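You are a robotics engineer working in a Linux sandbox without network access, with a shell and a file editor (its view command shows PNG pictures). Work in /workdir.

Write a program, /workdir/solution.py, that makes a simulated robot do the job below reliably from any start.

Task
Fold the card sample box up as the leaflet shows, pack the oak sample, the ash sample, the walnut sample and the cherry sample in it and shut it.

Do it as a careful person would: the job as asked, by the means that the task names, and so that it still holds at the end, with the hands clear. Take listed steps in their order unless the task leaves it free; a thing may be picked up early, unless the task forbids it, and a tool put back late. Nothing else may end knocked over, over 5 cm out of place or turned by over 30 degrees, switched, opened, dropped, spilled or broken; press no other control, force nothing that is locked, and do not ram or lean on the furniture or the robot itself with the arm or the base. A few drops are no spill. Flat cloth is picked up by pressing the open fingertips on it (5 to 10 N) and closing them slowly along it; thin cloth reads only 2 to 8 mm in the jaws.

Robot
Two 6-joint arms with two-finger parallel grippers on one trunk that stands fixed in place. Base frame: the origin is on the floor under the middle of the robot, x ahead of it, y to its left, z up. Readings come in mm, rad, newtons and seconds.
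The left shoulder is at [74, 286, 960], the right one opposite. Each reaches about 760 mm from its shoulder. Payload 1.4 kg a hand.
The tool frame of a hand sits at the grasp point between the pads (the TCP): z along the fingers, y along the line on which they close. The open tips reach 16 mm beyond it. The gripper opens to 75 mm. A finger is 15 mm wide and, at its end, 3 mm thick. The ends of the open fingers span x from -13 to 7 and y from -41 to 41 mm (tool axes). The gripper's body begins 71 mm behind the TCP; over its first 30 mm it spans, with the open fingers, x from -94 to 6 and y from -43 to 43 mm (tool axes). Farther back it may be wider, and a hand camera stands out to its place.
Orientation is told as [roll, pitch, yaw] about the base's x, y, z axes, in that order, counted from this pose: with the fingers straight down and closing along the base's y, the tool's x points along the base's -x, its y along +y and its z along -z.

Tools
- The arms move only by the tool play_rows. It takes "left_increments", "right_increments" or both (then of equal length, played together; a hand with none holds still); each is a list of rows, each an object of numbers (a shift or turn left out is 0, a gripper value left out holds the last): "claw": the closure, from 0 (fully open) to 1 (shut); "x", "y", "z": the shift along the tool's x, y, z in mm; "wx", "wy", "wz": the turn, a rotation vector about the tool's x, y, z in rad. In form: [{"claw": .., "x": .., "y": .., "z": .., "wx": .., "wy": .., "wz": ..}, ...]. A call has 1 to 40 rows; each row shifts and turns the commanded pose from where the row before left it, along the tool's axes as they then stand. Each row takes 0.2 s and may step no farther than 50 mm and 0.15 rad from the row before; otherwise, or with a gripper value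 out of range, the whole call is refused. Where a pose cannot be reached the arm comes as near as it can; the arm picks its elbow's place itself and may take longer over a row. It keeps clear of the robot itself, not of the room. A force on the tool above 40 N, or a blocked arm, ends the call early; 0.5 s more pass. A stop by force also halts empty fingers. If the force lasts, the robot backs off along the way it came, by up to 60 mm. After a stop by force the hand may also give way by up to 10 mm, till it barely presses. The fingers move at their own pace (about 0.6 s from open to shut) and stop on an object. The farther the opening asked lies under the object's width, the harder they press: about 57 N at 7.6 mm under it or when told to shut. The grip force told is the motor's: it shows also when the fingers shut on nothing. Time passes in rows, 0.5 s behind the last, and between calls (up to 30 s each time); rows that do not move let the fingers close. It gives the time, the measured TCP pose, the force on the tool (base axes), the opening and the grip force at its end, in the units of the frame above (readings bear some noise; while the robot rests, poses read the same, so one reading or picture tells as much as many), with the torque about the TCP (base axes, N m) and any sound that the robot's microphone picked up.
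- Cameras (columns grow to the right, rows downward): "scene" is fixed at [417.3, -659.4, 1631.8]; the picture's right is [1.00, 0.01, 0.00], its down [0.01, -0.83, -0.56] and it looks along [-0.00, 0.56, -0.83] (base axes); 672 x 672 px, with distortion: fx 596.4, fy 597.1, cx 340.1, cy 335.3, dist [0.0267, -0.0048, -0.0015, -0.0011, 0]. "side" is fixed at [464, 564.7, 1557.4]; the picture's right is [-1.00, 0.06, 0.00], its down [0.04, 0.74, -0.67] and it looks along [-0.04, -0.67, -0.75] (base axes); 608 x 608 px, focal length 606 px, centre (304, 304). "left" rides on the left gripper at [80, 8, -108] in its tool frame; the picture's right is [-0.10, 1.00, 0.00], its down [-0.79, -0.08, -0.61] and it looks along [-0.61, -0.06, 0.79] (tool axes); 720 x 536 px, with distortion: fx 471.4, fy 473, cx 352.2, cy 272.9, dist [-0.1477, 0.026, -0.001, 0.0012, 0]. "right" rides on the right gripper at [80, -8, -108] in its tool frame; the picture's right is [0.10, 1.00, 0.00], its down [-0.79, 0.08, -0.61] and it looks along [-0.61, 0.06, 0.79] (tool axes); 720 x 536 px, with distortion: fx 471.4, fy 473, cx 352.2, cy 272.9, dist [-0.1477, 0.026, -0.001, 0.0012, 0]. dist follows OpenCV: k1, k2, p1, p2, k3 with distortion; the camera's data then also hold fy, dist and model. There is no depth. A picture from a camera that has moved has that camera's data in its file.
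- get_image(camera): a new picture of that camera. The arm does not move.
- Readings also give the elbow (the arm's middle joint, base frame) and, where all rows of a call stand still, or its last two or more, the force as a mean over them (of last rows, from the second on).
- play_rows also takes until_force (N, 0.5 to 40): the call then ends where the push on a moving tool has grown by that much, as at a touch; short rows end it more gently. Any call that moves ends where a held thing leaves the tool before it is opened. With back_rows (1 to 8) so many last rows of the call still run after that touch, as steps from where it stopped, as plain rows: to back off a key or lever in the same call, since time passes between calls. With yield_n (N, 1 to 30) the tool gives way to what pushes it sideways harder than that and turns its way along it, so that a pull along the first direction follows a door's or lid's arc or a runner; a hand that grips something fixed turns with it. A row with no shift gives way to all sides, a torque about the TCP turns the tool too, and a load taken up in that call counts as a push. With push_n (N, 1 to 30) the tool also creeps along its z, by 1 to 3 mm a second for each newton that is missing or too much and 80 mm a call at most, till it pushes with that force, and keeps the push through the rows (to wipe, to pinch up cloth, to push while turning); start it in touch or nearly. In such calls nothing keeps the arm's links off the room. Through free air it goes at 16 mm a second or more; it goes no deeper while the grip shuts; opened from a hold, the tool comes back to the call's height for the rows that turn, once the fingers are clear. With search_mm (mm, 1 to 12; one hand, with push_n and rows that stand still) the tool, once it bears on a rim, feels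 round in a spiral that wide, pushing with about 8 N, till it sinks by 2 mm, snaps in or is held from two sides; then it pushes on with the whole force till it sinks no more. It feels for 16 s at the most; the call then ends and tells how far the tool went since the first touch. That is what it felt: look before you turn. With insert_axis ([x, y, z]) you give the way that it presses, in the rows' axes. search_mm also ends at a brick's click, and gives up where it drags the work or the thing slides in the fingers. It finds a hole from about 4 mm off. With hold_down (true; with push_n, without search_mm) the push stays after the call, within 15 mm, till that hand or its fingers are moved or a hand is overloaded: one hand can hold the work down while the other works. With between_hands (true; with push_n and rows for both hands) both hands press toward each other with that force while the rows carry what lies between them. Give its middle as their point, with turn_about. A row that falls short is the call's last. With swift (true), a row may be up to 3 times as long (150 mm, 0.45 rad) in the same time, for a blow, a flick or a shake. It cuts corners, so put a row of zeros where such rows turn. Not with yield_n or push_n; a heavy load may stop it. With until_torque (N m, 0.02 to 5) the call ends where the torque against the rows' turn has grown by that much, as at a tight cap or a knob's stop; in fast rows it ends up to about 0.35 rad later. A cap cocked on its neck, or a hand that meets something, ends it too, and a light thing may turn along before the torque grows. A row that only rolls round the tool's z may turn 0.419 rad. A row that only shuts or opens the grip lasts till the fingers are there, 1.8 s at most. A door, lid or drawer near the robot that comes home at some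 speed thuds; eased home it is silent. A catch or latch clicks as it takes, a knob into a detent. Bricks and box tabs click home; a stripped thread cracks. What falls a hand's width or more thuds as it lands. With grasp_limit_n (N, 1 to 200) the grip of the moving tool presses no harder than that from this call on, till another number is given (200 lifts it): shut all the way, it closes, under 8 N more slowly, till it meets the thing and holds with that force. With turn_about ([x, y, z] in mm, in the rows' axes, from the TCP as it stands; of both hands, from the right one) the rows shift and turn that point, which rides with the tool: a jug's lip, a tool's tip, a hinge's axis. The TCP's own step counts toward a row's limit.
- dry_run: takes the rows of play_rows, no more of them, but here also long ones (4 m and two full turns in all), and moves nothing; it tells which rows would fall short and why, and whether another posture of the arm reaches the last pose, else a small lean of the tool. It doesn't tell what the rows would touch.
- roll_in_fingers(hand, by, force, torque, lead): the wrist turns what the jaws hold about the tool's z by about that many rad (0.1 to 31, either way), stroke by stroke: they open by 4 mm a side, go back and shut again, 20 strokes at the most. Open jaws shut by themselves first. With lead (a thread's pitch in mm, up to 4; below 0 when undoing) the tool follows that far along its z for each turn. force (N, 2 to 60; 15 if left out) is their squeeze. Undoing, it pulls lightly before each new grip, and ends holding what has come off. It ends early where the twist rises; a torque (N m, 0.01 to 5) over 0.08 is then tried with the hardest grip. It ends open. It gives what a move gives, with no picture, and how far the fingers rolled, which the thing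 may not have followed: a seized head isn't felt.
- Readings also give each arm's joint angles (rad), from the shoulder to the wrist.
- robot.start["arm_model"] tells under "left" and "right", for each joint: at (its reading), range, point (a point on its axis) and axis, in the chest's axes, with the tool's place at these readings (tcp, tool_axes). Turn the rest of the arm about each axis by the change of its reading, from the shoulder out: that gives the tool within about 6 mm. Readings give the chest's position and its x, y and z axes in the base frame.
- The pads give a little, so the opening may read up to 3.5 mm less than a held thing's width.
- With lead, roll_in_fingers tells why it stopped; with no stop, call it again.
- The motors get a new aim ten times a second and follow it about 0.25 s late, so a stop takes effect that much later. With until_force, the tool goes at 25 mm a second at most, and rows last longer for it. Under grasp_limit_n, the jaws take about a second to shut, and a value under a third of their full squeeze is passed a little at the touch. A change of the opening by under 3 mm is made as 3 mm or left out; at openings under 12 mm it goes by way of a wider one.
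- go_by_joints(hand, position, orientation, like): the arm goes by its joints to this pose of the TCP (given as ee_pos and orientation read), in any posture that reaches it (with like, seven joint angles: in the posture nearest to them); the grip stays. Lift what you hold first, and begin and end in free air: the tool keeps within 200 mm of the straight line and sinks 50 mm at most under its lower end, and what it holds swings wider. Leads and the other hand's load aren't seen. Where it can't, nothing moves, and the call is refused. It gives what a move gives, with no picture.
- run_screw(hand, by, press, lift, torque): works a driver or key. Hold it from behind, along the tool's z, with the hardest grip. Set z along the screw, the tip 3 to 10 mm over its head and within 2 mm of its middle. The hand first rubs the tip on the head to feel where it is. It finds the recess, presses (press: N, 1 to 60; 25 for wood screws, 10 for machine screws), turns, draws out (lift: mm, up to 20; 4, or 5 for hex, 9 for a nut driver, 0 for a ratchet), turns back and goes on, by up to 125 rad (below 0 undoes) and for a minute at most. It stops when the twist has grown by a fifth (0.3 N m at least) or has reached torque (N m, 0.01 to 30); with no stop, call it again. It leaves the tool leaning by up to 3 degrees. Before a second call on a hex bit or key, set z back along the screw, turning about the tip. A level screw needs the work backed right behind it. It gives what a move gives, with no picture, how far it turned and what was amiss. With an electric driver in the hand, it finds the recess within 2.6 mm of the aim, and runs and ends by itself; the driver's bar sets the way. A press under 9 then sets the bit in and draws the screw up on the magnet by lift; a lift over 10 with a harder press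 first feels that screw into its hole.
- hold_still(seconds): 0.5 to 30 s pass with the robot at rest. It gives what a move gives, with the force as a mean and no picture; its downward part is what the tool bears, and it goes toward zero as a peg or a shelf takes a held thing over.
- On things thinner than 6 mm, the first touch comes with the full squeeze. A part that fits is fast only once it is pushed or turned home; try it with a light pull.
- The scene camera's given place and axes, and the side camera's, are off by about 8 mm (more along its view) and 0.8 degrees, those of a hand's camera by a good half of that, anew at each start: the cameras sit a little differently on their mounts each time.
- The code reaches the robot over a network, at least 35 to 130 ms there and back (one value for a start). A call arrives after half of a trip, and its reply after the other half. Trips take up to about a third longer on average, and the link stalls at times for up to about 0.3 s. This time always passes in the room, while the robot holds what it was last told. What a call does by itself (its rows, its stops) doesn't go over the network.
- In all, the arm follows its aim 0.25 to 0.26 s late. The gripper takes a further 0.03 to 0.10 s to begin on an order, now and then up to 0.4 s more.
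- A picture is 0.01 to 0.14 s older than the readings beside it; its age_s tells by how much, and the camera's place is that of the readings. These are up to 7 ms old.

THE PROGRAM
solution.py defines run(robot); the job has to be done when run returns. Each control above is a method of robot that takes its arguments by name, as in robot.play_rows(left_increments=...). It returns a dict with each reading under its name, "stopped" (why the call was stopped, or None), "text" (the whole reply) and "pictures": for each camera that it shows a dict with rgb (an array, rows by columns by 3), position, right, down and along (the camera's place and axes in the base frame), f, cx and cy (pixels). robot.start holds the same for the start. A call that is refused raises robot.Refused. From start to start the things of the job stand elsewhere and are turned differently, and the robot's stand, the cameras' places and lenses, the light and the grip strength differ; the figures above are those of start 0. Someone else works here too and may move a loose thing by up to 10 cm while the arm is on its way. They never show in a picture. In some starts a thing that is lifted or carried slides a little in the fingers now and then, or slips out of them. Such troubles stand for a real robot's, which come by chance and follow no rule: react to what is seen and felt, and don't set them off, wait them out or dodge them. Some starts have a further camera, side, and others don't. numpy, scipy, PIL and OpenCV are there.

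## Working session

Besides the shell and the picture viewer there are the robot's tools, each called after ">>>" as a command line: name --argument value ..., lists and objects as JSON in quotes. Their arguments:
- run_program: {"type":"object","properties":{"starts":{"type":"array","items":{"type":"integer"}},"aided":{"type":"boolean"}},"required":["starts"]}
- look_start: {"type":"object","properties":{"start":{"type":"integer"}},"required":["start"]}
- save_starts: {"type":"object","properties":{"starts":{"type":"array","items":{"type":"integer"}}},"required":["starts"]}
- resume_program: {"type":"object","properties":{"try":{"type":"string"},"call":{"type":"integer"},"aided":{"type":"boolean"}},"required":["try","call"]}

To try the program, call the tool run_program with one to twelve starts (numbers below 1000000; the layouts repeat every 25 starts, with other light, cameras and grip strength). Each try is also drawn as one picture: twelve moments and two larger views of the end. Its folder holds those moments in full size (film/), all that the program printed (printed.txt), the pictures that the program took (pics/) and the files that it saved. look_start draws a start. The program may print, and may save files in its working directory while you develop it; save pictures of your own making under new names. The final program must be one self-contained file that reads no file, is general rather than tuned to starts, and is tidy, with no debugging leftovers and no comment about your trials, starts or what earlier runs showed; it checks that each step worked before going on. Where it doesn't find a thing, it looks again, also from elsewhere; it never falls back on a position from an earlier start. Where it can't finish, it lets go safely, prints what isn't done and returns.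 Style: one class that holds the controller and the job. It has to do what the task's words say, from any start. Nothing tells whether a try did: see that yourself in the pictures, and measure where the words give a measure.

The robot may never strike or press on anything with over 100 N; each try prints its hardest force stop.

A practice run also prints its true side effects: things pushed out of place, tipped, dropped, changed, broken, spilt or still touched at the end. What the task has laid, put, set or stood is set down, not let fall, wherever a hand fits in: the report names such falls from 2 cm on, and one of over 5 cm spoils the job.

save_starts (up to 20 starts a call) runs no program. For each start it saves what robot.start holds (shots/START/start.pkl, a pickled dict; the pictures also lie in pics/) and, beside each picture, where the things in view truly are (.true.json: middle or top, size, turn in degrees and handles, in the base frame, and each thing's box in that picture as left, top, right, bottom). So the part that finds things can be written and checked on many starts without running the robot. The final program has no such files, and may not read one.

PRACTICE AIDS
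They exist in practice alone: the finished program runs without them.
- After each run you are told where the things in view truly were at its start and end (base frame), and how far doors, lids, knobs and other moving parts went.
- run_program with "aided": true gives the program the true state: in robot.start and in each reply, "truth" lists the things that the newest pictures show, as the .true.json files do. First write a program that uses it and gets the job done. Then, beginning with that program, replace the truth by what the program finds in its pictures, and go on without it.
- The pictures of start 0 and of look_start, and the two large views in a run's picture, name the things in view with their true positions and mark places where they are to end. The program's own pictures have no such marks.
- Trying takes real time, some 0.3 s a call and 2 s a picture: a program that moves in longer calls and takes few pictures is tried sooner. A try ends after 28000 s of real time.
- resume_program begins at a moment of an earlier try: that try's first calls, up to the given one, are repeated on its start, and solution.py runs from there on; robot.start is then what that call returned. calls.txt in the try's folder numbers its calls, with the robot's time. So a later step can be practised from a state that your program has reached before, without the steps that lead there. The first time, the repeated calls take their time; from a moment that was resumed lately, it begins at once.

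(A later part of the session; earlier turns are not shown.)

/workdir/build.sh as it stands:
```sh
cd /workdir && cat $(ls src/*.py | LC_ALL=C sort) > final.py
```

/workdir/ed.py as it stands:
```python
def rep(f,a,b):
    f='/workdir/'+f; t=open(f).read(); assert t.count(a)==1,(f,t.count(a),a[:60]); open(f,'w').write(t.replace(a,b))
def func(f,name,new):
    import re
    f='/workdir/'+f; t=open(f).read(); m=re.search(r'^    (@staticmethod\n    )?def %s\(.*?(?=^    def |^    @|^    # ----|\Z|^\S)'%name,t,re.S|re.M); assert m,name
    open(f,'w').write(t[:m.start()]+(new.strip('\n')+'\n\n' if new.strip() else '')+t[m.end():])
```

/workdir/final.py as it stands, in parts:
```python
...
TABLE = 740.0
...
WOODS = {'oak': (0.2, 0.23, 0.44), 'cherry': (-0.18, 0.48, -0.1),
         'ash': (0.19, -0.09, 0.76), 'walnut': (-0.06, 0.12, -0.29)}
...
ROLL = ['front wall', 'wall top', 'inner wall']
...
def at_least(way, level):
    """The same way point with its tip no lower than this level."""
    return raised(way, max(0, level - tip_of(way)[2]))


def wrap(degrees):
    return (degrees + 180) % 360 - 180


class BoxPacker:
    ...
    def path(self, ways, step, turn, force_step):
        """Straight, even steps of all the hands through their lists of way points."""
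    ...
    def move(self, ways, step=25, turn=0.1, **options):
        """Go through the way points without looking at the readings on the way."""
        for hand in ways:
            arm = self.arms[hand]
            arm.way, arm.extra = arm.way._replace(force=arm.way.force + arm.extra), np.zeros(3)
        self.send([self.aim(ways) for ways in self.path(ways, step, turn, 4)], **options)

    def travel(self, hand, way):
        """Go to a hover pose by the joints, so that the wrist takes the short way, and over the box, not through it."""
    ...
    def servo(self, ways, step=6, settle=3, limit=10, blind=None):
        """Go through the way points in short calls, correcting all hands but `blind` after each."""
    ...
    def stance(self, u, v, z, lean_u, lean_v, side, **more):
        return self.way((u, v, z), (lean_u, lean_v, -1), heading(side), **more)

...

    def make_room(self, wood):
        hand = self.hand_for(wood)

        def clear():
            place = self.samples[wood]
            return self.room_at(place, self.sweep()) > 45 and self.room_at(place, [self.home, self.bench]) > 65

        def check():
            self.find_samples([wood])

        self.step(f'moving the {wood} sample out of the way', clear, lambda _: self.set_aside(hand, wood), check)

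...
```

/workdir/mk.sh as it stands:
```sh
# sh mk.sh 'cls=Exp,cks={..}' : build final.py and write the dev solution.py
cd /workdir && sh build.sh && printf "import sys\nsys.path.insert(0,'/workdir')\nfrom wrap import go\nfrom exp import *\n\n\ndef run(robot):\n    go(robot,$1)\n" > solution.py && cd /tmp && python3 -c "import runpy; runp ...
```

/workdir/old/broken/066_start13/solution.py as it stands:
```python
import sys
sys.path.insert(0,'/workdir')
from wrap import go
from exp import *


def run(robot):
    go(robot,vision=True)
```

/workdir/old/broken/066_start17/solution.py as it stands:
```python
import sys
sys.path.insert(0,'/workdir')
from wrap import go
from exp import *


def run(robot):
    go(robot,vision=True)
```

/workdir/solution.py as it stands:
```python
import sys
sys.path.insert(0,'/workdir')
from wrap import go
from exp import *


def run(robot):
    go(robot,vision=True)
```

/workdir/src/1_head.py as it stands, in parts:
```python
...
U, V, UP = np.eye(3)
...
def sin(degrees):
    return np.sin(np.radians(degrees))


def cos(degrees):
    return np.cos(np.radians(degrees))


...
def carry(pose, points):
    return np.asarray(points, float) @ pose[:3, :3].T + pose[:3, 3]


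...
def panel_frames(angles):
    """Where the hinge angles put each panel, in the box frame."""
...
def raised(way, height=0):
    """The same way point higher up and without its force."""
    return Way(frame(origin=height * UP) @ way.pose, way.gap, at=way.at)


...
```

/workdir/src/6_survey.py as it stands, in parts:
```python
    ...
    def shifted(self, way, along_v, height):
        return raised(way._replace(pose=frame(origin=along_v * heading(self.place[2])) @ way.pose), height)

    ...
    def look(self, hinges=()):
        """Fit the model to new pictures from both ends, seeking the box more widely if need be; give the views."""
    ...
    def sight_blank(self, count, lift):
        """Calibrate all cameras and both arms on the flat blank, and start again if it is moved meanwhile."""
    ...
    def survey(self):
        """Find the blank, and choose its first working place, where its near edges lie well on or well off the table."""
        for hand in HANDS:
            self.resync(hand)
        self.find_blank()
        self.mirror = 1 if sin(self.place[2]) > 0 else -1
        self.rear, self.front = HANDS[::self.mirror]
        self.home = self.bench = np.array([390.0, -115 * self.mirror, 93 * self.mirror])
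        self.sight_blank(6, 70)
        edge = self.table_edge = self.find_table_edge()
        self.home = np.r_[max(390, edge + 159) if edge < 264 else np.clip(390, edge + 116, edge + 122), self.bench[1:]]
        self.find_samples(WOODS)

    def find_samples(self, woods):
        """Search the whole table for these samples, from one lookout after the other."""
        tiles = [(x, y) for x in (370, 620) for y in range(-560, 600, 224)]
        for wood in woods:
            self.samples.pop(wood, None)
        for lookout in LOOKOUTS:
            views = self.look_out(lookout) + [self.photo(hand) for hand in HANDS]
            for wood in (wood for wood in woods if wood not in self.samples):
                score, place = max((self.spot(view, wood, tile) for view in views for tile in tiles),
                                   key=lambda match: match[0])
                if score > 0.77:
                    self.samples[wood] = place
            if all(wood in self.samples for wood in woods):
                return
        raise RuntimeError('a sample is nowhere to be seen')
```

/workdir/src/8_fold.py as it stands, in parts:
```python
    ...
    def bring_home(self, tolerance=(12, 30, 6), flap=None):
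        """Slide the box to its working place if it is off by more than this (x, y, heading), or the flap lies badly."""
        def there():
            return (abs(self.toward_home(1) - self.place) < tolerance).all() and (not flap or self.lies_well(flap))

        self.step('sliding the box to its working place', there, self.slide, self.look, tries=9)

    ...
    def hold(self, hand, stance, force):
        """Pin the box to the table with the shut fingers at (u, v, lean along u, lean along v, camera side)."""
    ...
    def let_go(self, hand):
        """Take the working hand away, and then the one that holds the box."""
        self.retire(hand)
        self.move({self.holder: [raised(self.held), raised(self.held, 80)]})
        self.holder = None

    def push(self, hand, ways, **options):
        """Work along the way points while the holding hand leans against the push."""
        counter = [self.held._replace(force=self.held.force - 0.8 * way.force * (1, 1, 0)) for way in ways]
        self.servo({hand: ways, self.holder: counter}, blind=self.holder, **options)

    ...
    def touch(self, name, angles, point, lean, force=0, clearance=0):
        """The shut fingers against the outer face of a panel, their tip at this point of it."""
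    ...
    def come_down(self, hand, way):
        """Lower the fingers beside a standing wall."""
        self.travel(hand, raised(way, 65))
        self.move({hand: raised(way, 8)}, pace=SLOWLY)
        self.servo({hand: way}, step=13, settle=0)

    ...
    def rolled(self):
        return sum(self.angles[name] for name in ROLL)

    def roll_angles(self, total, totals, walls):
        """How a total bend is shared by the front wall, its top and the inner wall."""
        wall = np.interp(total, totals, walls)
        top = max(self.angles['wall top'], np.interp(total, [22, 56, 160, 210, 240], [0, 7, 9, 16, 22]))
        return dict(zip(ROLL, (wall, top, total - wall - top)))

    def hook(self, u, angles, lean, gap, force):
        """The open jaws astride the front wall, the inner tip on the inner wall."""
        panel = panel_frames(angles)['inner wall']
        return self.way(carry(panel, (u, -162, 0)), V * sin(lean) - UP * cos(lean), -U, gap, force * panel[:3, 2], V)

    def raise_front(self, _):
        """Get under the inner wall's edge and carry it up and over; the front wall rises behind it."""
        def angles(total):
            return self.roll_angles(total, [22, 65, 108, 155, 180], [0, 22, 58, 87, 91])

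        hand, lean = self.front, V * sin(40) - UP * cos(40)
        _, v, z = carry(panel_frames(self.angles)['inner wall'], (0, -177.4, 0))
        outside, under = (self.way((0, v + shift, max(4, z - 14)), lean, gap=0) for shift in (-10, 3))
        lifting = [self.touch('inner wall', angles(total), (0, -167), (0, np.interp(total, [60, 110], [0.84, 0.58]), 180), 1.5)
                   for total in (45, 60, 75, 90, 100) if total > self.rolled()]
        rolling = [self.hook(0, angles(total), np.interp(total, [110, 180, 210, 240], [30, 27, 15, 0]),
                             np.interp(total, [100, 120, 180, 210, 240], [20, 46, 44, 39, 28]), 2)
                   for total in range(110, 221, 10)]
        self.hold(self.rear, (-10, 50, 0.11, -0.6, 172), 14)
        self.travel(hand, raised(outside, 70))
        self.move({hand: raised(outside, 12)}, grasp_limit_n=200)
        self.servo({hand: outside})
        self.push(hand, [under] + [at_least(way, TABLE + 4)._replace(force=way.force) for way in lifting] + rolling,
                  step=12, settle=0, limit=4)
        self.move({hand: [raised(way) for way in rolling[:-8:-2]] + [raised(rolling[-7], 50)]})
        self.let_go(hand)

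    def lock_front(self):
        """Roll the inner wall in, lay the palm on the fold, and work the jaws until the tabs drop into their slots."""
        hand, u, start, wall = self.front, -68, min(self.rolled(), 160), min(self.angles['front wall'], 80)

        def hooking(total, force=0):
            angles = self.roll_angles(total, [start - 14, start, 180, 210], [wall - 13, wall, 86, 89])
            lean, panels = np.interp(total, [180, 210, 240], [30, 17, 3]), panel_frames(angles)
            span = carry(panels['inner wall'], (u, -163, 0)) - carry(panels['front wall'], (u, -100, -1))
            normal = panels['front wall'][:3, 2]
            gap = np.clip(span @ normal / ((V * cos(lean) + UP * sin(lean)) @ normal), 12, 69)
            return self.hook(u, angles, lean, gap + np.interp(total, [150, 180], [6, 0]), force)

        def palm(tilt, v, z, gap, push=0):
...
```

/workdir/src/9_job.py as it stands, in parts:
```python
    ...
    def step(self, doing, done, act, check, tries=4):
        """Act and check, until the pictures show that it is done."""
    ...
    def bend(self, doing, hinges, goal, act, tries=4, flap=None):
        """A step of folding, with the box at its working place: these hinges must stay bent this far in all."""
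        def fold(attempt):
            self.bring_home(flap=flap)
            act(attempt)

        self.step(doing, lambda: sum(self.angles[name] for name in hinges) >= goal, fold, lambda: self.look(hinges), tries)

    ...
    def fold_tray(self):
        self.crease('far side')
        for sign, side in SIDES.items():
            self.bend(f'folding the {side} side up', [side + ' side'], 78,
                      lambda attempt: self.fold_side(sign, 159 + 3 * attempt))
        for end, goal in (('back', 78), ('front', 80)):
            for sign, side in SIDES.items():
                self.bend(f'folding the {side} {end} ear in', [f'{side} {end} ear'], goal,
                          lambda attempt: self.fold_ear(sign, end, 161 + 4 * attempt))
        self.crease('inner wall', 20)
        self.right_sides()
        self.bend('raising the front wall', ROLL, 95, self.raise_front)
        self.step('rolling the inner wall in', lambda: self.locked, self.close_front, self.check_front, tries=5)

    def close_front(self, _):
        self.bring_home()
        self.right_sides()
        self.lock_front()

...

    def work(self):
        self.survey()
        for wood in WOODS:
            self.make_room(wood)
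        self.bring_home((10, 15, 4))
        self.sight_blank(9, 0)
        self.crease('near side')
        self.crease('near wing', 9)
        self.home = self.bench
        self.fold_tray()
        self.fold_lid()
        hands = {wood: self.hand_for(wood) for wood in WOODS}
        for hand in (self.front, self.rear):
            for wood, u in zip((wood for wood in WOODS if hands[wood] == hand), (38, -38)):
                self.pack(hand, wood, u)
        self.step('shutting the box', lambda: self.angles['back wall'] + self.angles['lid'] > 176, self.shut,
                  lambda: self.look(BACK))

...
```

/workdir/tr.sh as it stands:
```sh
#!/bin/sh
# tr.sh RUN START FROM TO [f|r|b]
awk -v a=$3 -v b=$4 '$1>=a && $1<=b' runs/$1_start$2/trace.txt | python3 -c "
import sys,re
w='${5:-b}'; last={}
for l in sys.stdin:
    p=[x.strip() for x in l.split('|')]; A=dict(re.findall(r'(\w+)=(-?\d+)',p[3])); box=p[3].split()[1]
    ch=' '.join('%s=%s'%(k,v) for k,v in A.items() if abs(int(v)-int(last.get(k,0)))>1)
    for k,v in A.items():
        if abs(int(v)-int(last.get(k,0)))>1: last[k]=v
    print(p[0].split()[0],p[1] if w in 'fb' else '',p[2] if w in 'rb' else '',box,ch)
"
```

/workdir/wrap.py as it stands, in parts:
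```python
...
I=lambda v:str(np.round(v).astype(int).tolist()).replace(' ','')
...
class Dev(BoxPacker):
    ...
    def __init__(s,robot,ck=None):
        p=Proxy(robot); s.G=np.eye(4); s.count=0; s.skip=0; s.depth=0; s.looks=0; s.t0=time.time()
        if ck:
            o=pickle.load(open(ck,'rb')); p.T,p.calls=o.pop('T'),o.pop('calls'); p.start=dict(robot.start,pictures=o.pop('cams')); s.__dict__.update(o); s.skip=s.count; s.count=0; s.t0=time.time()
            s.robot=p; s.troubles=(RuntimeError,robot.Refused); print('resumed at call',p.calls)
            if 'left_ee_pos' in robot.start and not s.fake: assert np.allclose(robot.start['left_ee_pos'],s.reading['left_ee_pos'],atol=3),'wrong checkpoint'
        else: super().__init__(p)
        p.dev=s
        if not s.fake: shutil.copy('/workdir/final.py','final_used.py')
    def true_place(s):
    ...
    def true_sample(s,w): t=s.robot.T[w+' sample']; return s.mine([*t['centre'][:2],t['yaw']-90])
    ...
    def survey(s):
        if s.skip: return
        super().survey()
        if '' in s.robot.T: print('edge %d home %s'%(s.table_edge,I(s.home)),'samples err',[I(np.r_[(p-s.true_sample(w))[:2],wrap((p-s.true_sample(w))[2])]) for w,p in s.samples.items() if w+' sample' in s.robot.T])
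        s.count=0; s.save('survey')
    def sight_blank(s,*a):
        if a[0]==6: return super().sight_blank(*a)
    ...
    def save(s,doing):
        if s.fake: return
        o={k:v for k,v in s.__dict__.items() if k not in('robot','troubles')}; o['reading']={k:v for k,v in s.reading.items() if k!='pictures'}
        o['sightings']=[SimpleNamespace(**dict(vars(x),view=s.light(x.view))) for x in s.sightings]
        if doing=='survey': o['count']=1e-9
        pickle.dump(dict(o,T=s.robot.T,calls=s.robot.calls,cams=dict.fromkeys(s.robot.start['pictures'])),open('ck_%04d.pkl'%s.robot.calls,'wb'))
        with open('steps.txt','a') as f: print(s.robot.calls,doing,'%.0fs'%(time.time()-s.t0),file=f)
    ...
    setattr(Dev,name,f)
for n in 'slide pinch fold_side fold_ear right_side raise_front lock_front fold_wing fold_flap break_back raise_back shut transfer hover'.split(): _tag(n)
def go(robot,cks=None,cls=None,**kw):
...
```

```bash
cd /workdir && cat > /tmp/e1.py <<'EOF'
import sys; sys.path.insert(0,'/workdir')
from ed import *
rep('src/8_fold.py','''    def raise_front(self, _):''','''    def raise_front(self):''')
rep('src/8_fold.py','''    def lock_front(self):''','''    def push_front(self):
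        """Push the front wall up by its own face, where the inner wall has bent instead of lifting it."""
        hand, start = self.front, self.angles['front wall'] - 4

        def finger(angle, force=0):
            way = self.touch('front wall', {'front wall': angle}, (0, -116), (0, 0.84, 180), force)
            return at_least(way, TABLE + 4)._replace(force=way.force)

        self.hold(self.rear, (-10, 50, 0.11, -0.6, 172), 14)
        self.come_down(hand, self.shifted(finger(start), -35, 0))
        self.push(hand, [finger(start)] + [finger(angle, 2) for angle in np.linspace(start + 8, 91, 8)], step=10, limit=5)
        self.move({hand: [finger(angle) for angle in (75, 60, 45)]
                   + [self.shifted(finger(45), -25, height) for height in (0, 80)]})
        self.let_go(hand)

    def lock_front(self):''')
rep('src/9_job.py','''        self.bend('raising the front wall', ROLL, 95, self.raise_front)
''','''        self.step('raising the front wall', lambda: self.angles['front wall'] > 40 and self.rolled() > 92,
                  self.stand_front_wall, lambda: self.look(ROLL), tries=6)
''')
rep('src/9_job.py','''    def close_front(self, _):''','''    def stand_front_wall(self, _):
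        self.bring_home()
        wall = self.angles['front wall']
        (self.push_front if 14 < wall < 44 and self.rolled() - wall > 45 else self.raise_front)()

    def close_front(self, _):''')
rep('src/9_job.py','''    def make_room(self, wood):''' if False else '''        for wood in WOODS:
            self.make_room(wood)
        self.bring_home((10, 15, 4))
        self.sight_blank(9, 0)
''','''        self.clear_table()
        self.bring_home((10, 15, 4))
        self.sight_blank(9, 0)
        self.clear_table()
''')
rep('src/9_job.py','''    def work(self):''','''    def clear_table(self):
        self.find_samples(WOODS)
        for wood in WOODS:
            self.make_room(wood)

    def work(self):''')
rep('src/6_survey.py','''        self.find_samples(WOODS)

    def find_samples''','''
    def find_samples''')
rep('wrap.py',"raise_front lock_front","raise_front push_front lock_front")
EOF
python3 /tmp/e1.py; cat ed.py; cat runs/068_start22/steps.txt; sed -n 40,55p wrap.py; cat fk.py | head -70
```

```text
def rep(f,a,b):
    f='/workdir/'+f; t=open(f).read(); assert t.count(a)==1,(f,t.count(a),a[:60]); open(f,'w').write(t.replace(a,b))
def func(f,name,new):
    import re
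    f='/workdir/'+f; t=open(f).read(); m=re.search(r'^    (@staticmethod\n    )?def %s\(.*?(?=^    def |^    @|^    # ----|\Z|^\S)'%name,t,re.S|re.M); assert m,name
    open(f,'w').write(t[:m.start()]+(new.strip('\n')+'\n\n' if new.strip() else '')+t[m.end():])
50 survey 151s
73 moving the ash sample out of the way 203s
138 sliding the box to its working place 341s
188 sighted 466s
211 creasing the near side 520s
232 creasing the near wing 564s
266 creasing the far side 665s
306 folding the far side up 752s
346 folding the near side up 838s
379 folding the far back ear in 906s
441 folding the near back ear in 1031s
478 folding the far front ear in 1104s
514 folding the near front ear in 1178s
556 creasing the inner wall 1272s
582 setting the far side upright 1328s
611 setting the near side upright 1387s
        else: super().__init__(p)
        p.dev=s
        if not s.fake: shutil.copy('/workdir/final.py','final_used.py')
    def true_place(s):
        T=s.robot.T; b=T['']; a=np.radians(b['yaw']); c=complex(*b['centre'][:2]); seen=s.robot.seen
        pv={'left side':(-91.6,0),'right side':(91.6,0),'front wall':(0,-76.6),'back wall':(0,76.6)}; flat=lambda n:n in seen and abs(T[n]['now'])<3
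        if flat('back wall'): pv['lid']=(0,124.5)
        if flat('back wall') and flat('lid'): pv['lid flap']=(0,267.6)
        if flat('front wall'): pv['wall top']=(0,-124.5)
        A=np.array([complex(*p) for n,p in pv.items() if n in seen]+[0]); Z=np.array([complex(*T[n]['pivot'][:2]) for n in pv if n in seen]+[c])
        if len(A)>=4: a=np.angle(((Z-Z.mean())*np.conj(A-A.mean())).sum()); c=Z.mean()-A.mean()*np.exp(1j*a)
        return s.mine(np.array([c.real,c.imag,np.degrees(a)+90]))
    def mine(s,p): return np.r_[carry(s.G,[p[0],p[1],0])[:2],wrap(p[2]+np.degrees(np.arctan2(s.G[1,0],s.G[0,0])))]
    def true_angles(s): return {n:float(s.robot.T.get(tname(n,s.mirror),{}).get('now',0)) for n in HINGES}
    def true_sample(s,w): t=s.robot.T[w+' sample']; return s.mine([*t['centre'][:2],t['yaw']-90])
    def ang(s,A,seen=False): return ' '.join('%s=%.0f'%(SHORT[n],a) for n,a in A.items() if abs(a)>1.5 and (not seen or tname(n,s.mirror) in s.robot.seen))
"""offline dry run of final.py on a layout: reach, row limits, clearances"""
import sys,pickle,lib,model,geo0
from wrap import *
from scipy.spatial import ConvexHull
class Refused(Exception): pass
class Fake:
    Refused=Refused
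    def __init__(s,i):
        s.start=pickle.load(open(f'/workdir/shots/{i}/start.pkl','rb')); s.start['truth']=list(geo0.truth(i).values())
        s.K={h:lib.Kin(s.start,h) for h in HANDS}; s.q={h:np.array(s.start[h+'_joint angles'])[JOINTS] for h in s.K}; s.cmd={h:s.K[h].fk(s.q[h]) for h in s.K}; s.gap={h:75. for h in s.K}
    def read(s):
        r=dict(stopped=None,pictures={},text='')
        for h in s.K:
            T=s.K[h].fk(s.q[h]); r.update({h+'_ee_pos':T[:3,3],h+'_orientation':lib.R2rpy(T[:3,:3]),h+'_joint angles':np.insert(s.q[h],2,0),h+'_finger_gap':s.gap[h],h+'_grasp_force':0})
        return r
    def go_by_joints(s,**k): return s.read()
    def hold_still(s,**k): return s.read()
    def play_rows(s,**kw):
        for h in s.K:
            rows=kw.get(h+'_increments',[]); assert len(rows)<=40
            for w in rows:
                p=[w.get(k,0) for k in 'xyz']; a=[w.get('w'+k,0) for k in 'xyz']
                if size(p)>50 or size(a)>.15: print('   ROW too long',h,size(p),size(a))
                s.cmd[h]=s.cmd[h]@frame(rotation(a),p); s.q[h],e=s.K[h].ik(s.cmd[h],s.q[h])
                if e>2: print('   IK',h,e)
                if 'claw' in w: s.gap[h]=75*(1-w['claw'])
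        return s.read()
EDGE={0:240,12:262}
class F(Dev):
    fake=True; worst={}; width=None; k=0; free=False
    def true_pose(s,h): return s.arms[h].way.pose if hasattr(s.arms[h],'way') else super().true_pose(h)
    def read_gap(s,h): return s.width or super().read_gap(h)
    def photo(s,c): return SimpleNamespace(camera=c)
    def find_blank(s):
        s.look_out(LOOKOUTS[0])
        if not s.sightings: s.place=s.true_place()
    def register(s,v): return None if v.camera not in HANDS else 1
    def photo(s,c): return SimpleNamespace(camera=c,pose=np.eye(4))
    def calibrate(s): pass
    def survey(s):
        super().survey()
        if s.x0: s.home[0]=s.x0
    def find_table_edge(s): return s.edge
    def find_samples(s,woods):
        s.look_out(LOOKOUTS[0])
        for w in woods: s.samples.setdefault(w,s.true_sample(w))
    def spot(s,v,w,*a): return .9,s.samples[w]
    def verify(s,*a): return True
    def transfer(s,h,w,g,goal,floor=0):
        s.width=58 if g[0]%180 else 44; print('  ',h,w,I(s.samples[w]),g,'->',I(goal)); r=super().transfer(h,w,g,goal,floor); s.width=None; return r
    def track(s,views,hinges,*a):
        R={'pinch':{n:21 for n in HINGES},'fold_side':{n:85 for n in HINGES},'fold_ear':{n:84 for n in HINGES},'right_side':{n:86 for n in HINGES},'raise_front':dict(zip(ROLL,(53,7,74))),'lock_front':dict(zip(ROLL,(90,90,90))),'fold_wing':{n:95 for n in HINGES},'fold_flap':{'flap':57},'break_back':{'back wall':12},'raise_back':{'back wall':35},'shut':{'back wall':88,'lid':93}}
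        for n in hinges: s.angles[n]=R[s.act].get(n,s.angles[n])
        if s.act=='fold_ear': s.angles[hinges[0].split()[0]+' side']=78
        if s.worst: print(s.doing,s.worst); s.worst={}
        s.clicks=2; return 1
    def label_area(s,*a): return 1
    def travel(s,*a): s.free=True; super().travel(*a); s.free=False
    def solve(s,h,w,*a,**k):
        r=super().solve(h,w,*a,**k); return r
    def aim(s,ways):
        r=super().aim(ways); s.k+=1; K=s.robot.r.K; o=[]
        for h,w in ways.items():
            T=s.corrected(h,s.arms[h].wanted,s.gravity(h,s.arms[h].wanted)-.7*STIFFNESS*(r[h][0]-s.arms[h].wanted),s.arms[h].error); l=np.degrees(size(difference(T,w.pose)[3:]))
            if l>(16 if s.free or tip_of(w)[2]>800 else 3): o.append((h[0]+' lean',-l,round(tip_of(w)[2]-740)))
            if w.gap is not None: s.robot.r.gap[h]=w.gap
        if s.k%2==0 or not s.free:
            g=s.robot.r.gap; qc={h:r[h][0] if h in r else s.arms[h].sent_joints for h in HANDS}
            A={h:model.arm(K[h],s.arms[h].wanted,h,g[h]) for h in HANDS}; C={h:model.arm(K[h],qc[h],h,g[h]) for h in HANDS}
            for n,X,m in(('arms',A,22),('cmd',C,30)):
```

```bash
cd /workdir && cat > /tmp/e2.py <<'EOF'
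import sys; sys.path.insert(0,'/workdir')
from ed import *
rep('wrap.py','''        if '' in s.robot.T: print('edge %d home %s'%(s.table_edge,I(s.home)),'samples err',[I(np.r_[(p-s.true_sample(w))[:2],wrap((p-s.true_sample(w))[2])]) for w,p in s.samples.items() if w+' sample' in s.robot.T])
        s.count=0; s.save('survey')
''','''        print('edge %d home %s'%(s.table_edge,I(s.home)))
        s.count=0; s.save('survey')
    def find_samples(s,woods):
        if s.count+1<=s.skip and not s.depth: return
        super().find_samples(woods)
        if '' in s.robot.T: print('samples err',[I(np.r_[(p-s.true_sample(w))[:2],wrap((p-s.true_sample(w))[2])]) for w,p in s.samples.items() if w in woods and w+' sample' in s.robot.T])
''')
rep('wrap.py',"s.skip=s.count; s.count=0","s.skip=s.count+(4 if int(ck.split('runs/')[1][:3])<=68 else 0); s.count=0")
rep('fk.py',"'raise_front':dict(zip(ROLL,(53,7,74))),","'raise_front':dict(zip(ROLL,(24,0,56))),'push_front':dict(zip(ROLL,(48,0,58))),")
EOF
python3 /tmp/e2.py; sh build.sh; cat fkall.sh; N=40 sh fkall.sh 'rolling the' 22 4 2>&1 | tail -40
```

```text
# fkall.sh STOP layouts...   (offline dry runs)
stop=$1; shift
printf '%s\n' "$@" | xargs -P2 -I{} sh -c "python3 /workdir/fk.py {} \$(python3 -c 'import json;print(json.load(open(\"/workdir/v/edges.json\"))[{}])') 0 $stop > /tmp/fk{}.txt 2>&1"
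for i in "$@"; do grep -v "^in box\|^edge" /tmp/fk$i.txt | grep -v "^  File\|^    \|^Trace" | head -${N:-14} | cut -c1-200; done
   right ash [508,-248,162] (0, 6) -> [420,-390,166]
creasing the near side {'r plate': (32, (3, '[220,-155,712]'), 'pinch', '[-119,-26,1]')}
creasing the near wing {'l plate': (40, (8, '[222,100,703]'), 'pinch', '[-111,211,1]')}
22 calls 426 {}
   right ash [300,-210,-62] (270, 6) -> [420,-390,166]
   left walnut [392,334,68] (90, 6) -> [420,390,-166]
creasing the near side {'l plate': (32, (8, '[220,155,712]'), 'pinch', '[-119,-26,1]')}
creasing the near wing {'r plate': (40, (3, '[222,-100,703]'), 'pinch', '[-111,211,1]')}
4 calls 433 {}
```

```bash
cd /workdir && sh mk.sh 'vision=True,stop="far wing",cks={22:(68,611)}' && sed -n '609,613p' runs/068_start22/calls.txt | cut -c1-120
```

```text
ok
609 1031.3 s get_image
610 1031.3 s get_image
611 1031.4 s get_image
612 1038.8 s play_rows
613 1040.0 s play_rows
```

>>> resume_program --try "068_start22" --call 611 --aided true

```text
start 22: the program ran to its end; ended at 1178 s after 104 calls; force stops 0; side effects: none; picture: runs/069_start22/film.png
truly, at the start (base frame, mm): card sample box middle [378.0, 69.0, 741.0], turned 11.0 degrees; oak sample middle [288.0, -363.0, 748.0], turned -58.0 degrees; card sample box inside top [377.0, 71.0, 743.0], turned 11.0 degrees; ash sample middle [508.0, -248.0, 748.0], turned -108.0 degrees; walnut sample middle [304.0, 492.0, 748.0], turned -126.0 degrees; cherry sample middle [536.0, 406.0, 748.0], turned -101.0 degrees; card sample box left front ear middle [285.0, -54.0, 741.0], turned to -0.0 degrees (shut 90.0, open 0.0); card sample box wall top middle [403.0, -57.0, 741.0], turned to -0.0 degrees (shut 90.0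, open 0.0); card sample box inner wall middle [409.0, -83.0, 741.0], turned to 0.0 degrees (shut 90.0, open 0.0); card sample box front wall middle [398.0, -30.0, 741.0], turned to -0.0 degrees (shut 90.0, open 0.0); card sample box left side middle [264.0, 46.0, 741.0], turned to 0.0 degrees (shut 90.0, open 0.0); card sample box lid middle [339.0, 261.0, 741.0], turned to 0.0 degrees (shut 90.0, open 0.0); card sample box right front ear middle [511.0, -9.0, 741.0], turned to -0.0 degrees (shut 90.0, open 0.0); card sample box back wall middle [358.0, 168.0, 741.0], turned to -0.0 degrees (shut 90.0, open 0.0); card sample box left lid wing middle [235.0, 243.0, 741.0], turned to 0.0 degrees (shut 90.0, open 0.0); card sample box lid flap middle [321.0, 351.0, 741.0], turned to 0.0 degrees (shut 90.0, open 0.0)
truly, at the end (base frame, mm): card sample box middle [395.0, -109.0, 742.0], turned 6.0 degrees; oak sample middle [288.0, -363.0, 748.0], turned -58.0 degrees; card sample box inside top [394.0, -108.0, 743.0], turned 6.0 degrees; ash sample middle [419.0, -388.0, 748.0], turned -103.0 degrees; walnut sample middle [304.0, 492.0, 748.0], turned -126.0 degrees; cherry sample middle [536.0, 406.0, 748.0], turned -101.0 degrees; card sample box wall top middle [403.0, -182.0, 790.0], turned to 89.8 degrees (shut 90.0, open 0.0); card sample box lid flap middle [363.0, 176.0, 742.0], turned to 0.1 degrees (shut 90.0, open 0.0); card sample box front wall middle [403.0, -186.0, 766.0], turned to 89.4 degrees (shut 90.0, open 0.0); card sample box left front ear middle [341.0, -189.0, 766.0], turned to 89.6 degrees (shut 90.0, open 0.0); card sample box inner wall middle [402.0, -178.0, 766.0], turned to 89.3 degrees (shut 90.0, open 0.0); card sample box lid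 middle [373.0, 86.0, 742.0], turned to -0.0 degrees (shut 90.0, open 0.0); card sample box right front ear middle [465.0, -175.0, 766.0], turned to 89.6 degrees (shut 90.0, open 0.0); card sample box left lid wing middle [268.0, 77.0, 747.0], turned to 15.9 degrees (shut 90.0, open 0.0); card sample box right lid wing middle [477.0, 101.0, 742.0], turned to 0.0 degrees (shut 90.0, open 0.0); card sample box left side middle [303.0, -119.0, 766.0], turned to 89.3 degrees (shut 90.0, open 0.0)
truly, parts that move: card sample box left front ear turns from 90 (shut) to 0 (open) degrees: -0 at the start, -22.4 to 162.9 on the way, 89.6 at the end; card sample box wall top turns from 90 (shut) to 0 (open) degrees: -0 at the start, -0.5 to 90.1 on the way, 89.8 at the end; card sample box inner wall turns from 90 (shut) to 0 (open) degrees: 0 at the start, 0 to 127.7 on the way, 89.3 at the end; card sample box front wall turns from 90 (shut) to 0 (open) degrees: -0 at the start, -0.1 to 90.6 on the way, 89.4 at the end; card sample box left side turns from 90 (shut) to 0 (open) degrees: 0 at the start, 0 to 144.6 on the way, 89.3 at the end; card sample box lid turns from 90 (shut) to 0 (open) degrees: 0 at the start, 0 to 0 on the way, -0 at the end; card sample box right front ear turns from 90 (shut) to 0 (open) degrees: -0 at the start, -16.5 to 162.9 on the way, 89.6 at the end; card sample box back wall turns from 90 (shut) to 0 (open) degrees: -0 at the start, -0 to 0.8 on the way, 0 at the end
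rolling the inner wall in
```

```bash
cd /workdir; cut -c1-160 runs/069_start22/log.txt; ./tr.sh 069 22 620 665 f | cut -c1-150 | sed -n '8,34p'
```

```text
resumed at call 611
656 raise_front> [5,4,3] fw=49 iw=63 | wt+23 iw-24
   STOP 678 stopped in row 1 (right hand): the held thing left the tool; the commanded pose is now the measured one [] clock: 1132.2/left_ee_pos: [376.3, -66.7,
   SOUND 703 heard: click, click ['heard']
715 lock_front> [5,6,3] fw=89 wt=90 iw=89 fs=89 ns=89 | wt-20 iw+15 nfe-6
stop
calls 715 real 152 s cpu 13 s
627 p[0,-136,63] e[1,-3,-1] F[0,2,0] w[0,1,1] g0/0  [-1,0,0] fw=23 wt=8 iw=44
628 p[0,-128,69] e[1,-2,0] F[0,2,1] w[0,1,1] g0/0  [-1,0,0] fw=31
629 p[0,-120,75] e[0,-1,0] F[0,2,0] w[0,2,1] g0/0  [-1,0,0] fw=39
630 p[0,-113,78] e[1,0,1] F[0,2,-1] w[0,2,0] g0/0  [-1,0,0] fw=44
631 p[0,-107,80] e[1,0,2] F[0,2,-1] w[0,2,0] g0/0  [-1,0,0] fw=49
632 p[0,-95,78] e[-1,5,6] F[0,3,-3] w[0,3,-1] g33/0  [-1,0,0] fw=59 iw=48
633 p[0,-84,79] e[-2,3,2] F[0,2,-4] w[0,2,-2] g46/0  [-1,0,0] fw=62 wt=10 iw=53
634 p[0,-74,78] e[-2,-1,2] F[0,3,-5] w[0,2,-3] g46/0  [-1,0,0] fw=66 wt=12 iw=56
635 p[0,-65,76] e[-2,1,2] F[0,2,-5] w[0,2,-3] g46/0  [-1,0,0] fw=73
636 p[0,-56,73] e[-2,2,0] F[0,1,-4] w[1,1,-4] g46/1  [-1,0,0] fw=81 iw=60
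637 p[0,-49,68] e[-2,1,2] F[1,1,-6] w[1,1,-4] g46/1  [-1,0,0] fw=84 iw=63
638 p[0,-46,63] e[-2,1,0] F[1,1,-6] w[1,0,-4] g43/1  [-1,0,0] iw=74
639 p[0,-44,58] e[-2,-1,-2] F[1,1,-6] w[1,0,-4] g43/1  [-1,0,0] iw=86
640 p[0,-44,55] e[-2,-1,-4] F[1,0,-4] w[1,0,-4] g43/1  [-1,0,0] iw=94
641 p[0,-44,52] e[-1,-2,-2] F[1,0,-4] w[1,-1,-3] g43/1  [-1,0,0] 
642 p[0,-44,50] e[-1,-1,1] F[2,-1,-3] w[1,-1,-3] g40/0  [-1,0,0] iw=96
643 p[0,-45,47] e[0,0,2] F[2,0,-3] w[1,0,-3] g40/1  [-1,0,0] iw=98
644 p[0,-46,44] e[0,0,3] F[2,0,-5] w[2,0,-4] g40/1  [-1,0,0] fw=86 iw=101
645 p[0,-46,42] e[0,1,1] F[2,0,-5] w[2,0,-5] g40/1  [-1,0,0] iw=106 ns=83
646 p[0,-48,40] e[1,2,0] F[1,-1,-4] w[2,0,-5] g36/1  [-1,0,0] fw=88 iw=113 fs=84
647 p[0,-49,37] e[1,1,0] F[1,-2,-4] w[1,-1,-4] g36/1  [-1,0,0] iw=116
648 p[0,-49,118] e[-2,-2,2] F[0,-1,3] w[0,0,0] g44/0  [-1,0,0] fw=49 iw=63 fs=82 ns=81
649 p[-31,-177,180] e[-3,-1,2] F[0,-1,2] w[0,0,0] g44/0  [-1,0,0] 
650 p[-31,-177,180] e[-4,-1,1] F[0,-1,2] w[0,0,0] g75/0  [-1,0,0] 
651 p[-31,-177,180] e[-4,-1,1] F[0,-1,2] w[0,0,0] g75/0  [-1,0,0] 
652 p[-31,-177,180] e[-4,-1,1] F[0,0,2] w[0,0,0] g75/0  [-1,0,0] Nw=16
653 p[-31,-177,180] e[-4,-1,1] F[0,0,2] w[0,0,0] g75/0  [-1,0,0] 
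```

```bash
cd /workdir && ./tr.sh 067 31 576 608 f | cut -c1-130; grep -H "raise_front> .* fw=3[0-9] " runs/06[6-8]_start*/log.txt | cut -c1-100
```

```text
576 p[0,-184,6] e[-1,-1,0] F[0,1,-1] w[0,0,0] g0/40  [-1,-1,0] iw=27 fs=82 ffe=87 fbe=81 ns=84 nfe=83 nbe=82
577 p[0,-177,6] e[-2,1,-2] F[1,1,-1] w[0,0,0] g0/40  [-1,-1,0] 
578 p[0,-171,6] e[1,1,0] F[1,1,-1] w[0,0,0] g0/40  [-1,-1,0] 
579 p[0,-167,15] e[-1,0,0] F[0,2,0] w[0,0,1] g0/40  [-1,-1,0] fw=2
580 p[0,-164,24] e[-2,1,1] F[0,2,0] w[0,1,1] g0/40  [-1,-1,0] fw=6 wt=3 iw=32
581 p[0,-160,34] e[-2,2,0] F[0,2,1] w[1,1,1] g0/40  [-1,-1,0] fw=9 iw=35
582 p[0,-154,42] e[-1,1,0] F[0,2,0] w[1,1,1] g0/40  [-1,-1,0] fw=12 wt=5 iw=37
583 p[0,-149,49] e[0,-1,0] F[0,3,0] w[1,1,1] g0/40  [-1,-1,0] fw=14 wt=7 iw=40
584 p[0,-143,56] e[2,-5,-3] F[1,3,-1] w[1,1,1] g0/40  [-1,-1,0] iw=44
585 p[0,-136,63] e[3,-3,-2] F[0,4,-2] w[1,2,1] g0/40  [-1,-1,0] fw=20 wt=9 iw=47
586 p[0,-128,69] e[3,-2,-1] F[0,4,-2] w[0,2,1] g0/40  [-1,-1,0] fw=27 iw=50
587 p[0,-120,75] e[3,-1,0] F[0,4,-2] w[0,2,0] g0/40  [-1,-1,0] fw=34
588 p[0,-113,78] e[3,0,1] F[0,4,-3] w[0,2,0] g0/40  [-1,-1,0] fw=40
589 p[0,-107,80] e[2,1,1] F[0,4,-4] w[0,2,0] g0/40  [-1,-1,0] fw=44
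590 p[0,-95,78] e[0,6,7] F[-1,4,-6] w[0,3,-1] g33/0  [-1,0,0] fw=52 wt=11 iw=56
591 p[0,-84,79] e[-2,-2,-5] F[0,4,-4] w[0,2,-2] g46/0  [-1,0,0] fw=36 wt=4 iw=34
592 p[0,-74,78] e[-2,-6,-5] F[0,4,-3] w[0,2,-1] g46/1  [-1,0,0] fw=41
593 p[0,-65,76] e[-1,-7,-1] F[0,5,-4] w[0,2,-1] g46/1  [-1,0,0] fw=50
594 p[0,-56,73] e[-1,-10,-7] F[0,6,-3] w[0,3,-2] g46/1  [-1,0,0] fw=56 iw=28
595 p[0,-49,68] e[0,-14,-2] F[0,10,-7] w[0,4,-1] g46/2  [-1,0,0] wt=2
596 p[0,-46,63] e[0,-20,0] F[1,12,-9] w[0,4,-2] g44/2  [-1,0,0] 
597 p[0,-44,58] e[-1,-25,0] F[1,12,-10] w[0,4,-3] g44/3  [-1,0,0] fw=50
598 p[0,-44,55] e[2,-15,-4] F[1,7,-4] w[0,3,-4] g44/2  [0,3,0] fw=57
599 p[0,-44,52] e[2,-7,-2] F[0,5,-4] w[0,3,-3] g44/1  [0,3,0] fw=65 nfe=85
600 p[0,-44,50] e[2,-5,-2] F[0,5,-4] w[0,3,-3] g41/1  [0,3,0] fw=68
601 p[0,-45,47] e[2,-3,-1] F[0,4,-2] w[0,3,-3] g41/1  [0,3,0] ns=82
602 p[0,-46,44] e[0,-3,-1] F[-1,3,-2] w[0,3,-2] g38/1  [0,3,0] fw=70
603 p[0,-46,42] e[0,-2,-1] F[-1,3,-2] w[0,3,-2] g38/2  [0,3,0] 
604 p[0,-48,40] e[-1,-1,-3] F[-1,3,-1] w[0,3,-2] g35/1  [0,3,0] fw=72
605 p[0,-49,37] e[-2,0,-2] F[-1,2,-1] w[0,3,-1] g35/1  [0,3,0] fw=74
606 p[0,-49,118] e[-1,-7,-4] F[0,1,2] w[0,0,0] g44/0  [0,4,0] fw=63
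607 p[-22,-176,180] e[-1,-2,2] F[0,-1,-1] w[0,0,0] g44/0  [0,4,0] fw=38 nfe=83
608 p[-22,-176,180] e[-1,-1,1] F[0,-1,-1] w[0,0,0] g75/0  [0,4,0] 
runs/066_start10/log.txt:634 raise_front> [3,-1,-1] fw=38 | 
runs/066_start11/log.txt:785 raise_front> [0,-1,1] fw=38 ns=82 | 
runs/066_start15/log.txt:656 raise_front> [6,9,1] fw=36 ns=84 | fw+10 iw-22
runs/066_start9/log.txt:624 raise_front> [7,-7,2] fw=35 iw=64 | wt+20 iw-18
runs/067_start31/log.txt:614 raise_front> [0,5,2] fw=38 | iw-8
runs/068_start22/log.txt:657 raise_front> [5,4,3] fw=32 iw=60 | wt+19 iw-17
```

```bash
cd /workdir && cat > /tmp/e3.py <<'EOF'
import sys; sys.path.insert(0,'/workdir')
from ed import *
func('src/8_fold.py','raise_front','''
    def raise_front(self):
        """Get under the inner wall's edge and carry it up and over; the front wall rises behind it."""
        def finger(total, force=0):
            angles = self.roll_angles(total, [22, 65, 108, 155, 180], [0, 22, 58, 87, 91])
            lean = np.interp(total, [60, 110, 180, 210], [0.84, 0.58, 0.5, 0.3])
            way = self.touch('inner wall', angles, (0, -165), (0, lean, 180), force)
            return at_least(way, TABLE + 4)._replace(force=way.force)

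        hand = self.front
        _, v, z = carry(panel_frames(self.angles)['inner wall'], (0, -177.4, 0))
        outside, under = (self.stance(0, v + shift, max(4, z - 14), 0, 0.84, 180, gap=0) for shift in (-10, 3))
        self.hold(self.rear, (-10, 50, 0.11, -0.6, 172), 14)
        self.travel(hand, raised(outside, 70))
        self.move({hand: raised(outside, 12)}, grasp_limit_n=200)
        self.servo({hand: outside})
        self.push(hand, [under] + [finger(total, np.interp(total, [100, 190], [1.5, 4]))
                                   for total in range(45, 211, 15) if total > self.rolled()], step=12, settle=1, limit=4)
        self.move({hand: [finger(total) for total in (210, 180, 150)] + [raised(finger(150), 50)]})
        self.let_go(hand)
''')
func('src/8_fold.py','hook','')
rep('src/8_fold.py','''        def hooking(total, force=0):
            angles = self.roll_angles(total, [start - 14, start, 180, 210], [wall - 13, wall, 86, 89])
            lean, panels = np.interp(total, [180, 210, 240], [30, 17, 3]), panel_frames(angles)
''','''        def hooking(total, force=0):
            panels = panel_frames(self.roll_angles(total, [start - 14, start, 180, 210], [wall - 13, wall, 86, 89]))
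            lean, inner = np.interp(total, [180, 210, 240], [30, 17, 3]), panels['inner wall']
''')
rep('src/8_fold.py','''            span = carry(panels['inner wall'], (u, -163, 0)) - carry''','''            span = carry(inner, (u, -163, 0)) - carry''')
rep('src/8_fold.py','''            return self.hook(u, angles, lean, gap + np.interp(total, [150, 180], [6, 0]), force)
''','''            return self.way(carry(inner, (u, -162, 0)), V * sin(lean) - UP * cos(lean), -U,
                            gap + np.interp(total, [150, 180], [6, 0]), force * inner[:3, 2], V)
''')
rep('src/8_fold.py','''        """Roll the inner wall in, lay the palm on the fold, and work the jaws until the tabs drop into their slots."""''',
'''        """Roll the inner wall in with the jaws astride, lay the palm on the fold, and work them until the tabs drop."""''')
EOF
python3 /tmp/e3.py; grep -n "def heading" -A3 src/1_head.py; sh build.sh; N=40 sh fkall.sh 'rolling' 22 4 2>&1 | tail; for r in 067_start31 068_start20 068_start33 067_start13; do grep -H "near side upright" runs/$r/steps.txt; done; cat exp.py | head -30
```

```text
141:def heading(degrees):
142-    return np.array([cos(degrees), sin(degrees), 0])
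143-
144-
   right ash [508,-248,162] (0, 6) -> [420,-390,166]
creasing the near side {'r plate': (32, (3, '[220,-155,712]'), 'pinch', '[-119,-26,1]')}
creasing the near wing {'l plate': (40, (8, '[222,100,703]'), 'pinch', '[-111,211,1]')}
22 calls 422 {}
   right ash [300,-210,-62] (270, 6) -> [420,-390,166]
   left walnut [392,334,68] (90, 6) -> [420,390,-166]
creasing the near side {'l plate': (32, (8, '[220,155,712]'), 'pinch', '[-119,-26,1]')}
creasing the near wing {'r plate': (40, (3, '[222,-100,703]'), 'pinch', '[-111,211,1]')}
4 calls 429 {}
runs/067_start31/steps.txt:569 setting the near side upright 1239s
runs/068_start20/steps.txt:540 setting the near side upright 1285s
runs/068_start33/steps.txt:638 setting the near side upright 1378s
runs/067_start13/steps.txt:632 setting the near side upright 1387s
from wrap import *
```

```bash
cd /workdir && sh mk.sh 'vision=True,stop="far wing",cks={22:(68,611)}'
```

```text
ok
```

>>> resume_program --try "068_start22" --call 611 --aided true

```text
start 22: the program ran to its end; ended at 1181 s after 108 calls; force stops 0; side effects: none; picture: runs/070_start22/film.png
truly, at the start (base frame, mm): card sample box middle [378.0, 69.0, 741.0], turned 11.0 degrees; oak sample middle [288.0, -363.0, 748.0], turned -58.0 degrees; card sample box inside top [377.0, 71.0, 743.0], turned 11.0 degrees; ash sample middle [508.0, -248.0, 748.0], turned -108.0 degrees; walnut sample middle [304.0, 492.0, 748.0], turned -126.0 degrees; cherry sample middle [536.0, 406.0, 748.0], turned -101.0 degrees; card sample box left front ear middle [285.0, -54.0, 741.0], turned to -0.0 degrees (shut 90.0, open 0.0); card sample box wall top middle [403.0, -57.0, 741.0], turned to -0.0 degrees (shut 90.0, open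 0.0); card sample box inner wall middle [409.0, -83.0, 741.0], turned to 0.0 degrees (shut 90.0, open 0.0); card sample box front wall middle [398.0, -30.0, 741.0], turned to -0.0 degrees (shut 90.0, open 0.0); card sample box left side middle [264.0, 46.0, 741.0], turned to 0.0 degrees (shut 90.0, open 0.0); card sample box lid middle [339.0, 261.0, 741.0], turned to 0.0 degrees (shut 90.0, open 0.0); card sample box right front ear middle [511.0, -9.0, 741.0], turned to -0.0 degrees (shut 90.0, open 0.0); card sample box back wall middle [358.0, 168.0, 741.0], turned to -0.0 degrees (shut 90.0, open 0.0); card sample box left lid wing middle [235.0, 243.0, 741.0], turned to 0.0 degrees (shut 90.0, open 0.0); card sample box lid flap middle [321.0, 351.0, 741.0], turned to 0.0 degrees (shut 90.0, open 0.0)
truly, at the end (base frame, mm): card sample box middle [392.0, -110.0, 742.0], turned 6.0 degrees; oak sample middle [288.0, -363.0, 748.0], turned -58.0 degrees; card sample box inside top [392.0, -108.0, 743.0], turned 6.0 degrees; ash sample middle [419.0, -388.0, 748.0], turned -103.0 degrees; walnut sample middle [304.0, 492.0, 748.0], turned -126.0 degrees; cherry sample middle [536.0, 406.0, 748.0], turned -101.0 degrees; card sample box wall top middle [399.0, -183.0, 790.0], turned to 88.8 degrees (shut 90.0, open 0.0); card sample box lid flap middle [364.0, 176.0, 742.0], turned to 0.1 degrees (shut 90.0, open 0.0); card sample box front wall middle [399.0, -186.0, 766.0], turned to 89.4 degrees (shut 90.0, open 0.0); card sample box left front ear middle [337.0, -189.0, 766.0], turned to 89.6 degrees (shut 90.0, open 0.0); card sample box inner wall middle [399.0, -179.0, 766.0], turned to 90.4 degrees (shut 90.0, open 0.0); card sample box lid middle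 [373.0, 85.0, 742.0], turned to -0.0 degrees (shut 90.0, open 0.0); card sample box right front ear middle [461.0, -177.0, 766.0], turned to 89.6 degrees (shut 90.0, open 0.0); card sample box left lid wing middle [269.0, 78.0, 747.0], turned to 15.9 degrees (shut 90.0, open 0.0); card sample box right lid wing middle [478.0, 99.0, 742.0], turned to 0.0 degrees (shut 90.0, open 0.0); card sample box left side middle [301.0, -119.0, 766.0], turned to 89.3 degrees (shut 90.0, open 0.0)
truly, parts that move: card sample box left front ear turns from 90 (shut) to 0 (open) degrees: -0 at the start, -0 to 91.5 on the way, 89.6 at the end; card sample box wall top turns from 90 (shut) to 0 (open) degrees: -0 at the start, -0.3 to 89.7 on the way, 88.8 at the end; card sample box inner wall turns from 90 (shut) to 0 (open) degrees: 0 at the start, 0 to 127.6 on the way, 90.4 at the end; card sample box front wall turns from 90 (shut) to 0 (open) degrees: -0 at the start, -0 to 90.6 on the way, 89.4 at the end; card sample box left side turns from 90 (shut) to 0 (open) degrees: 0 at the start, 0 to 89.3 on the way, 89.3 at the end; card sample box lid turns from 90 (shut) to 0 (open) degrees: 0 at the start, 0 to 0 on the way, -0 at the end; card sample box right front ear turns from 90 (shut) to 0 (open) degrees: -0 at the start, -0 to 91.3 on the way, 89.6 at the end; card sample box back wall turns from 90 (shut) to 0 (open) degrees: -0 at the start, -0 to 0.3 on the way, 0 at the end
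rolling the inner wall in
```

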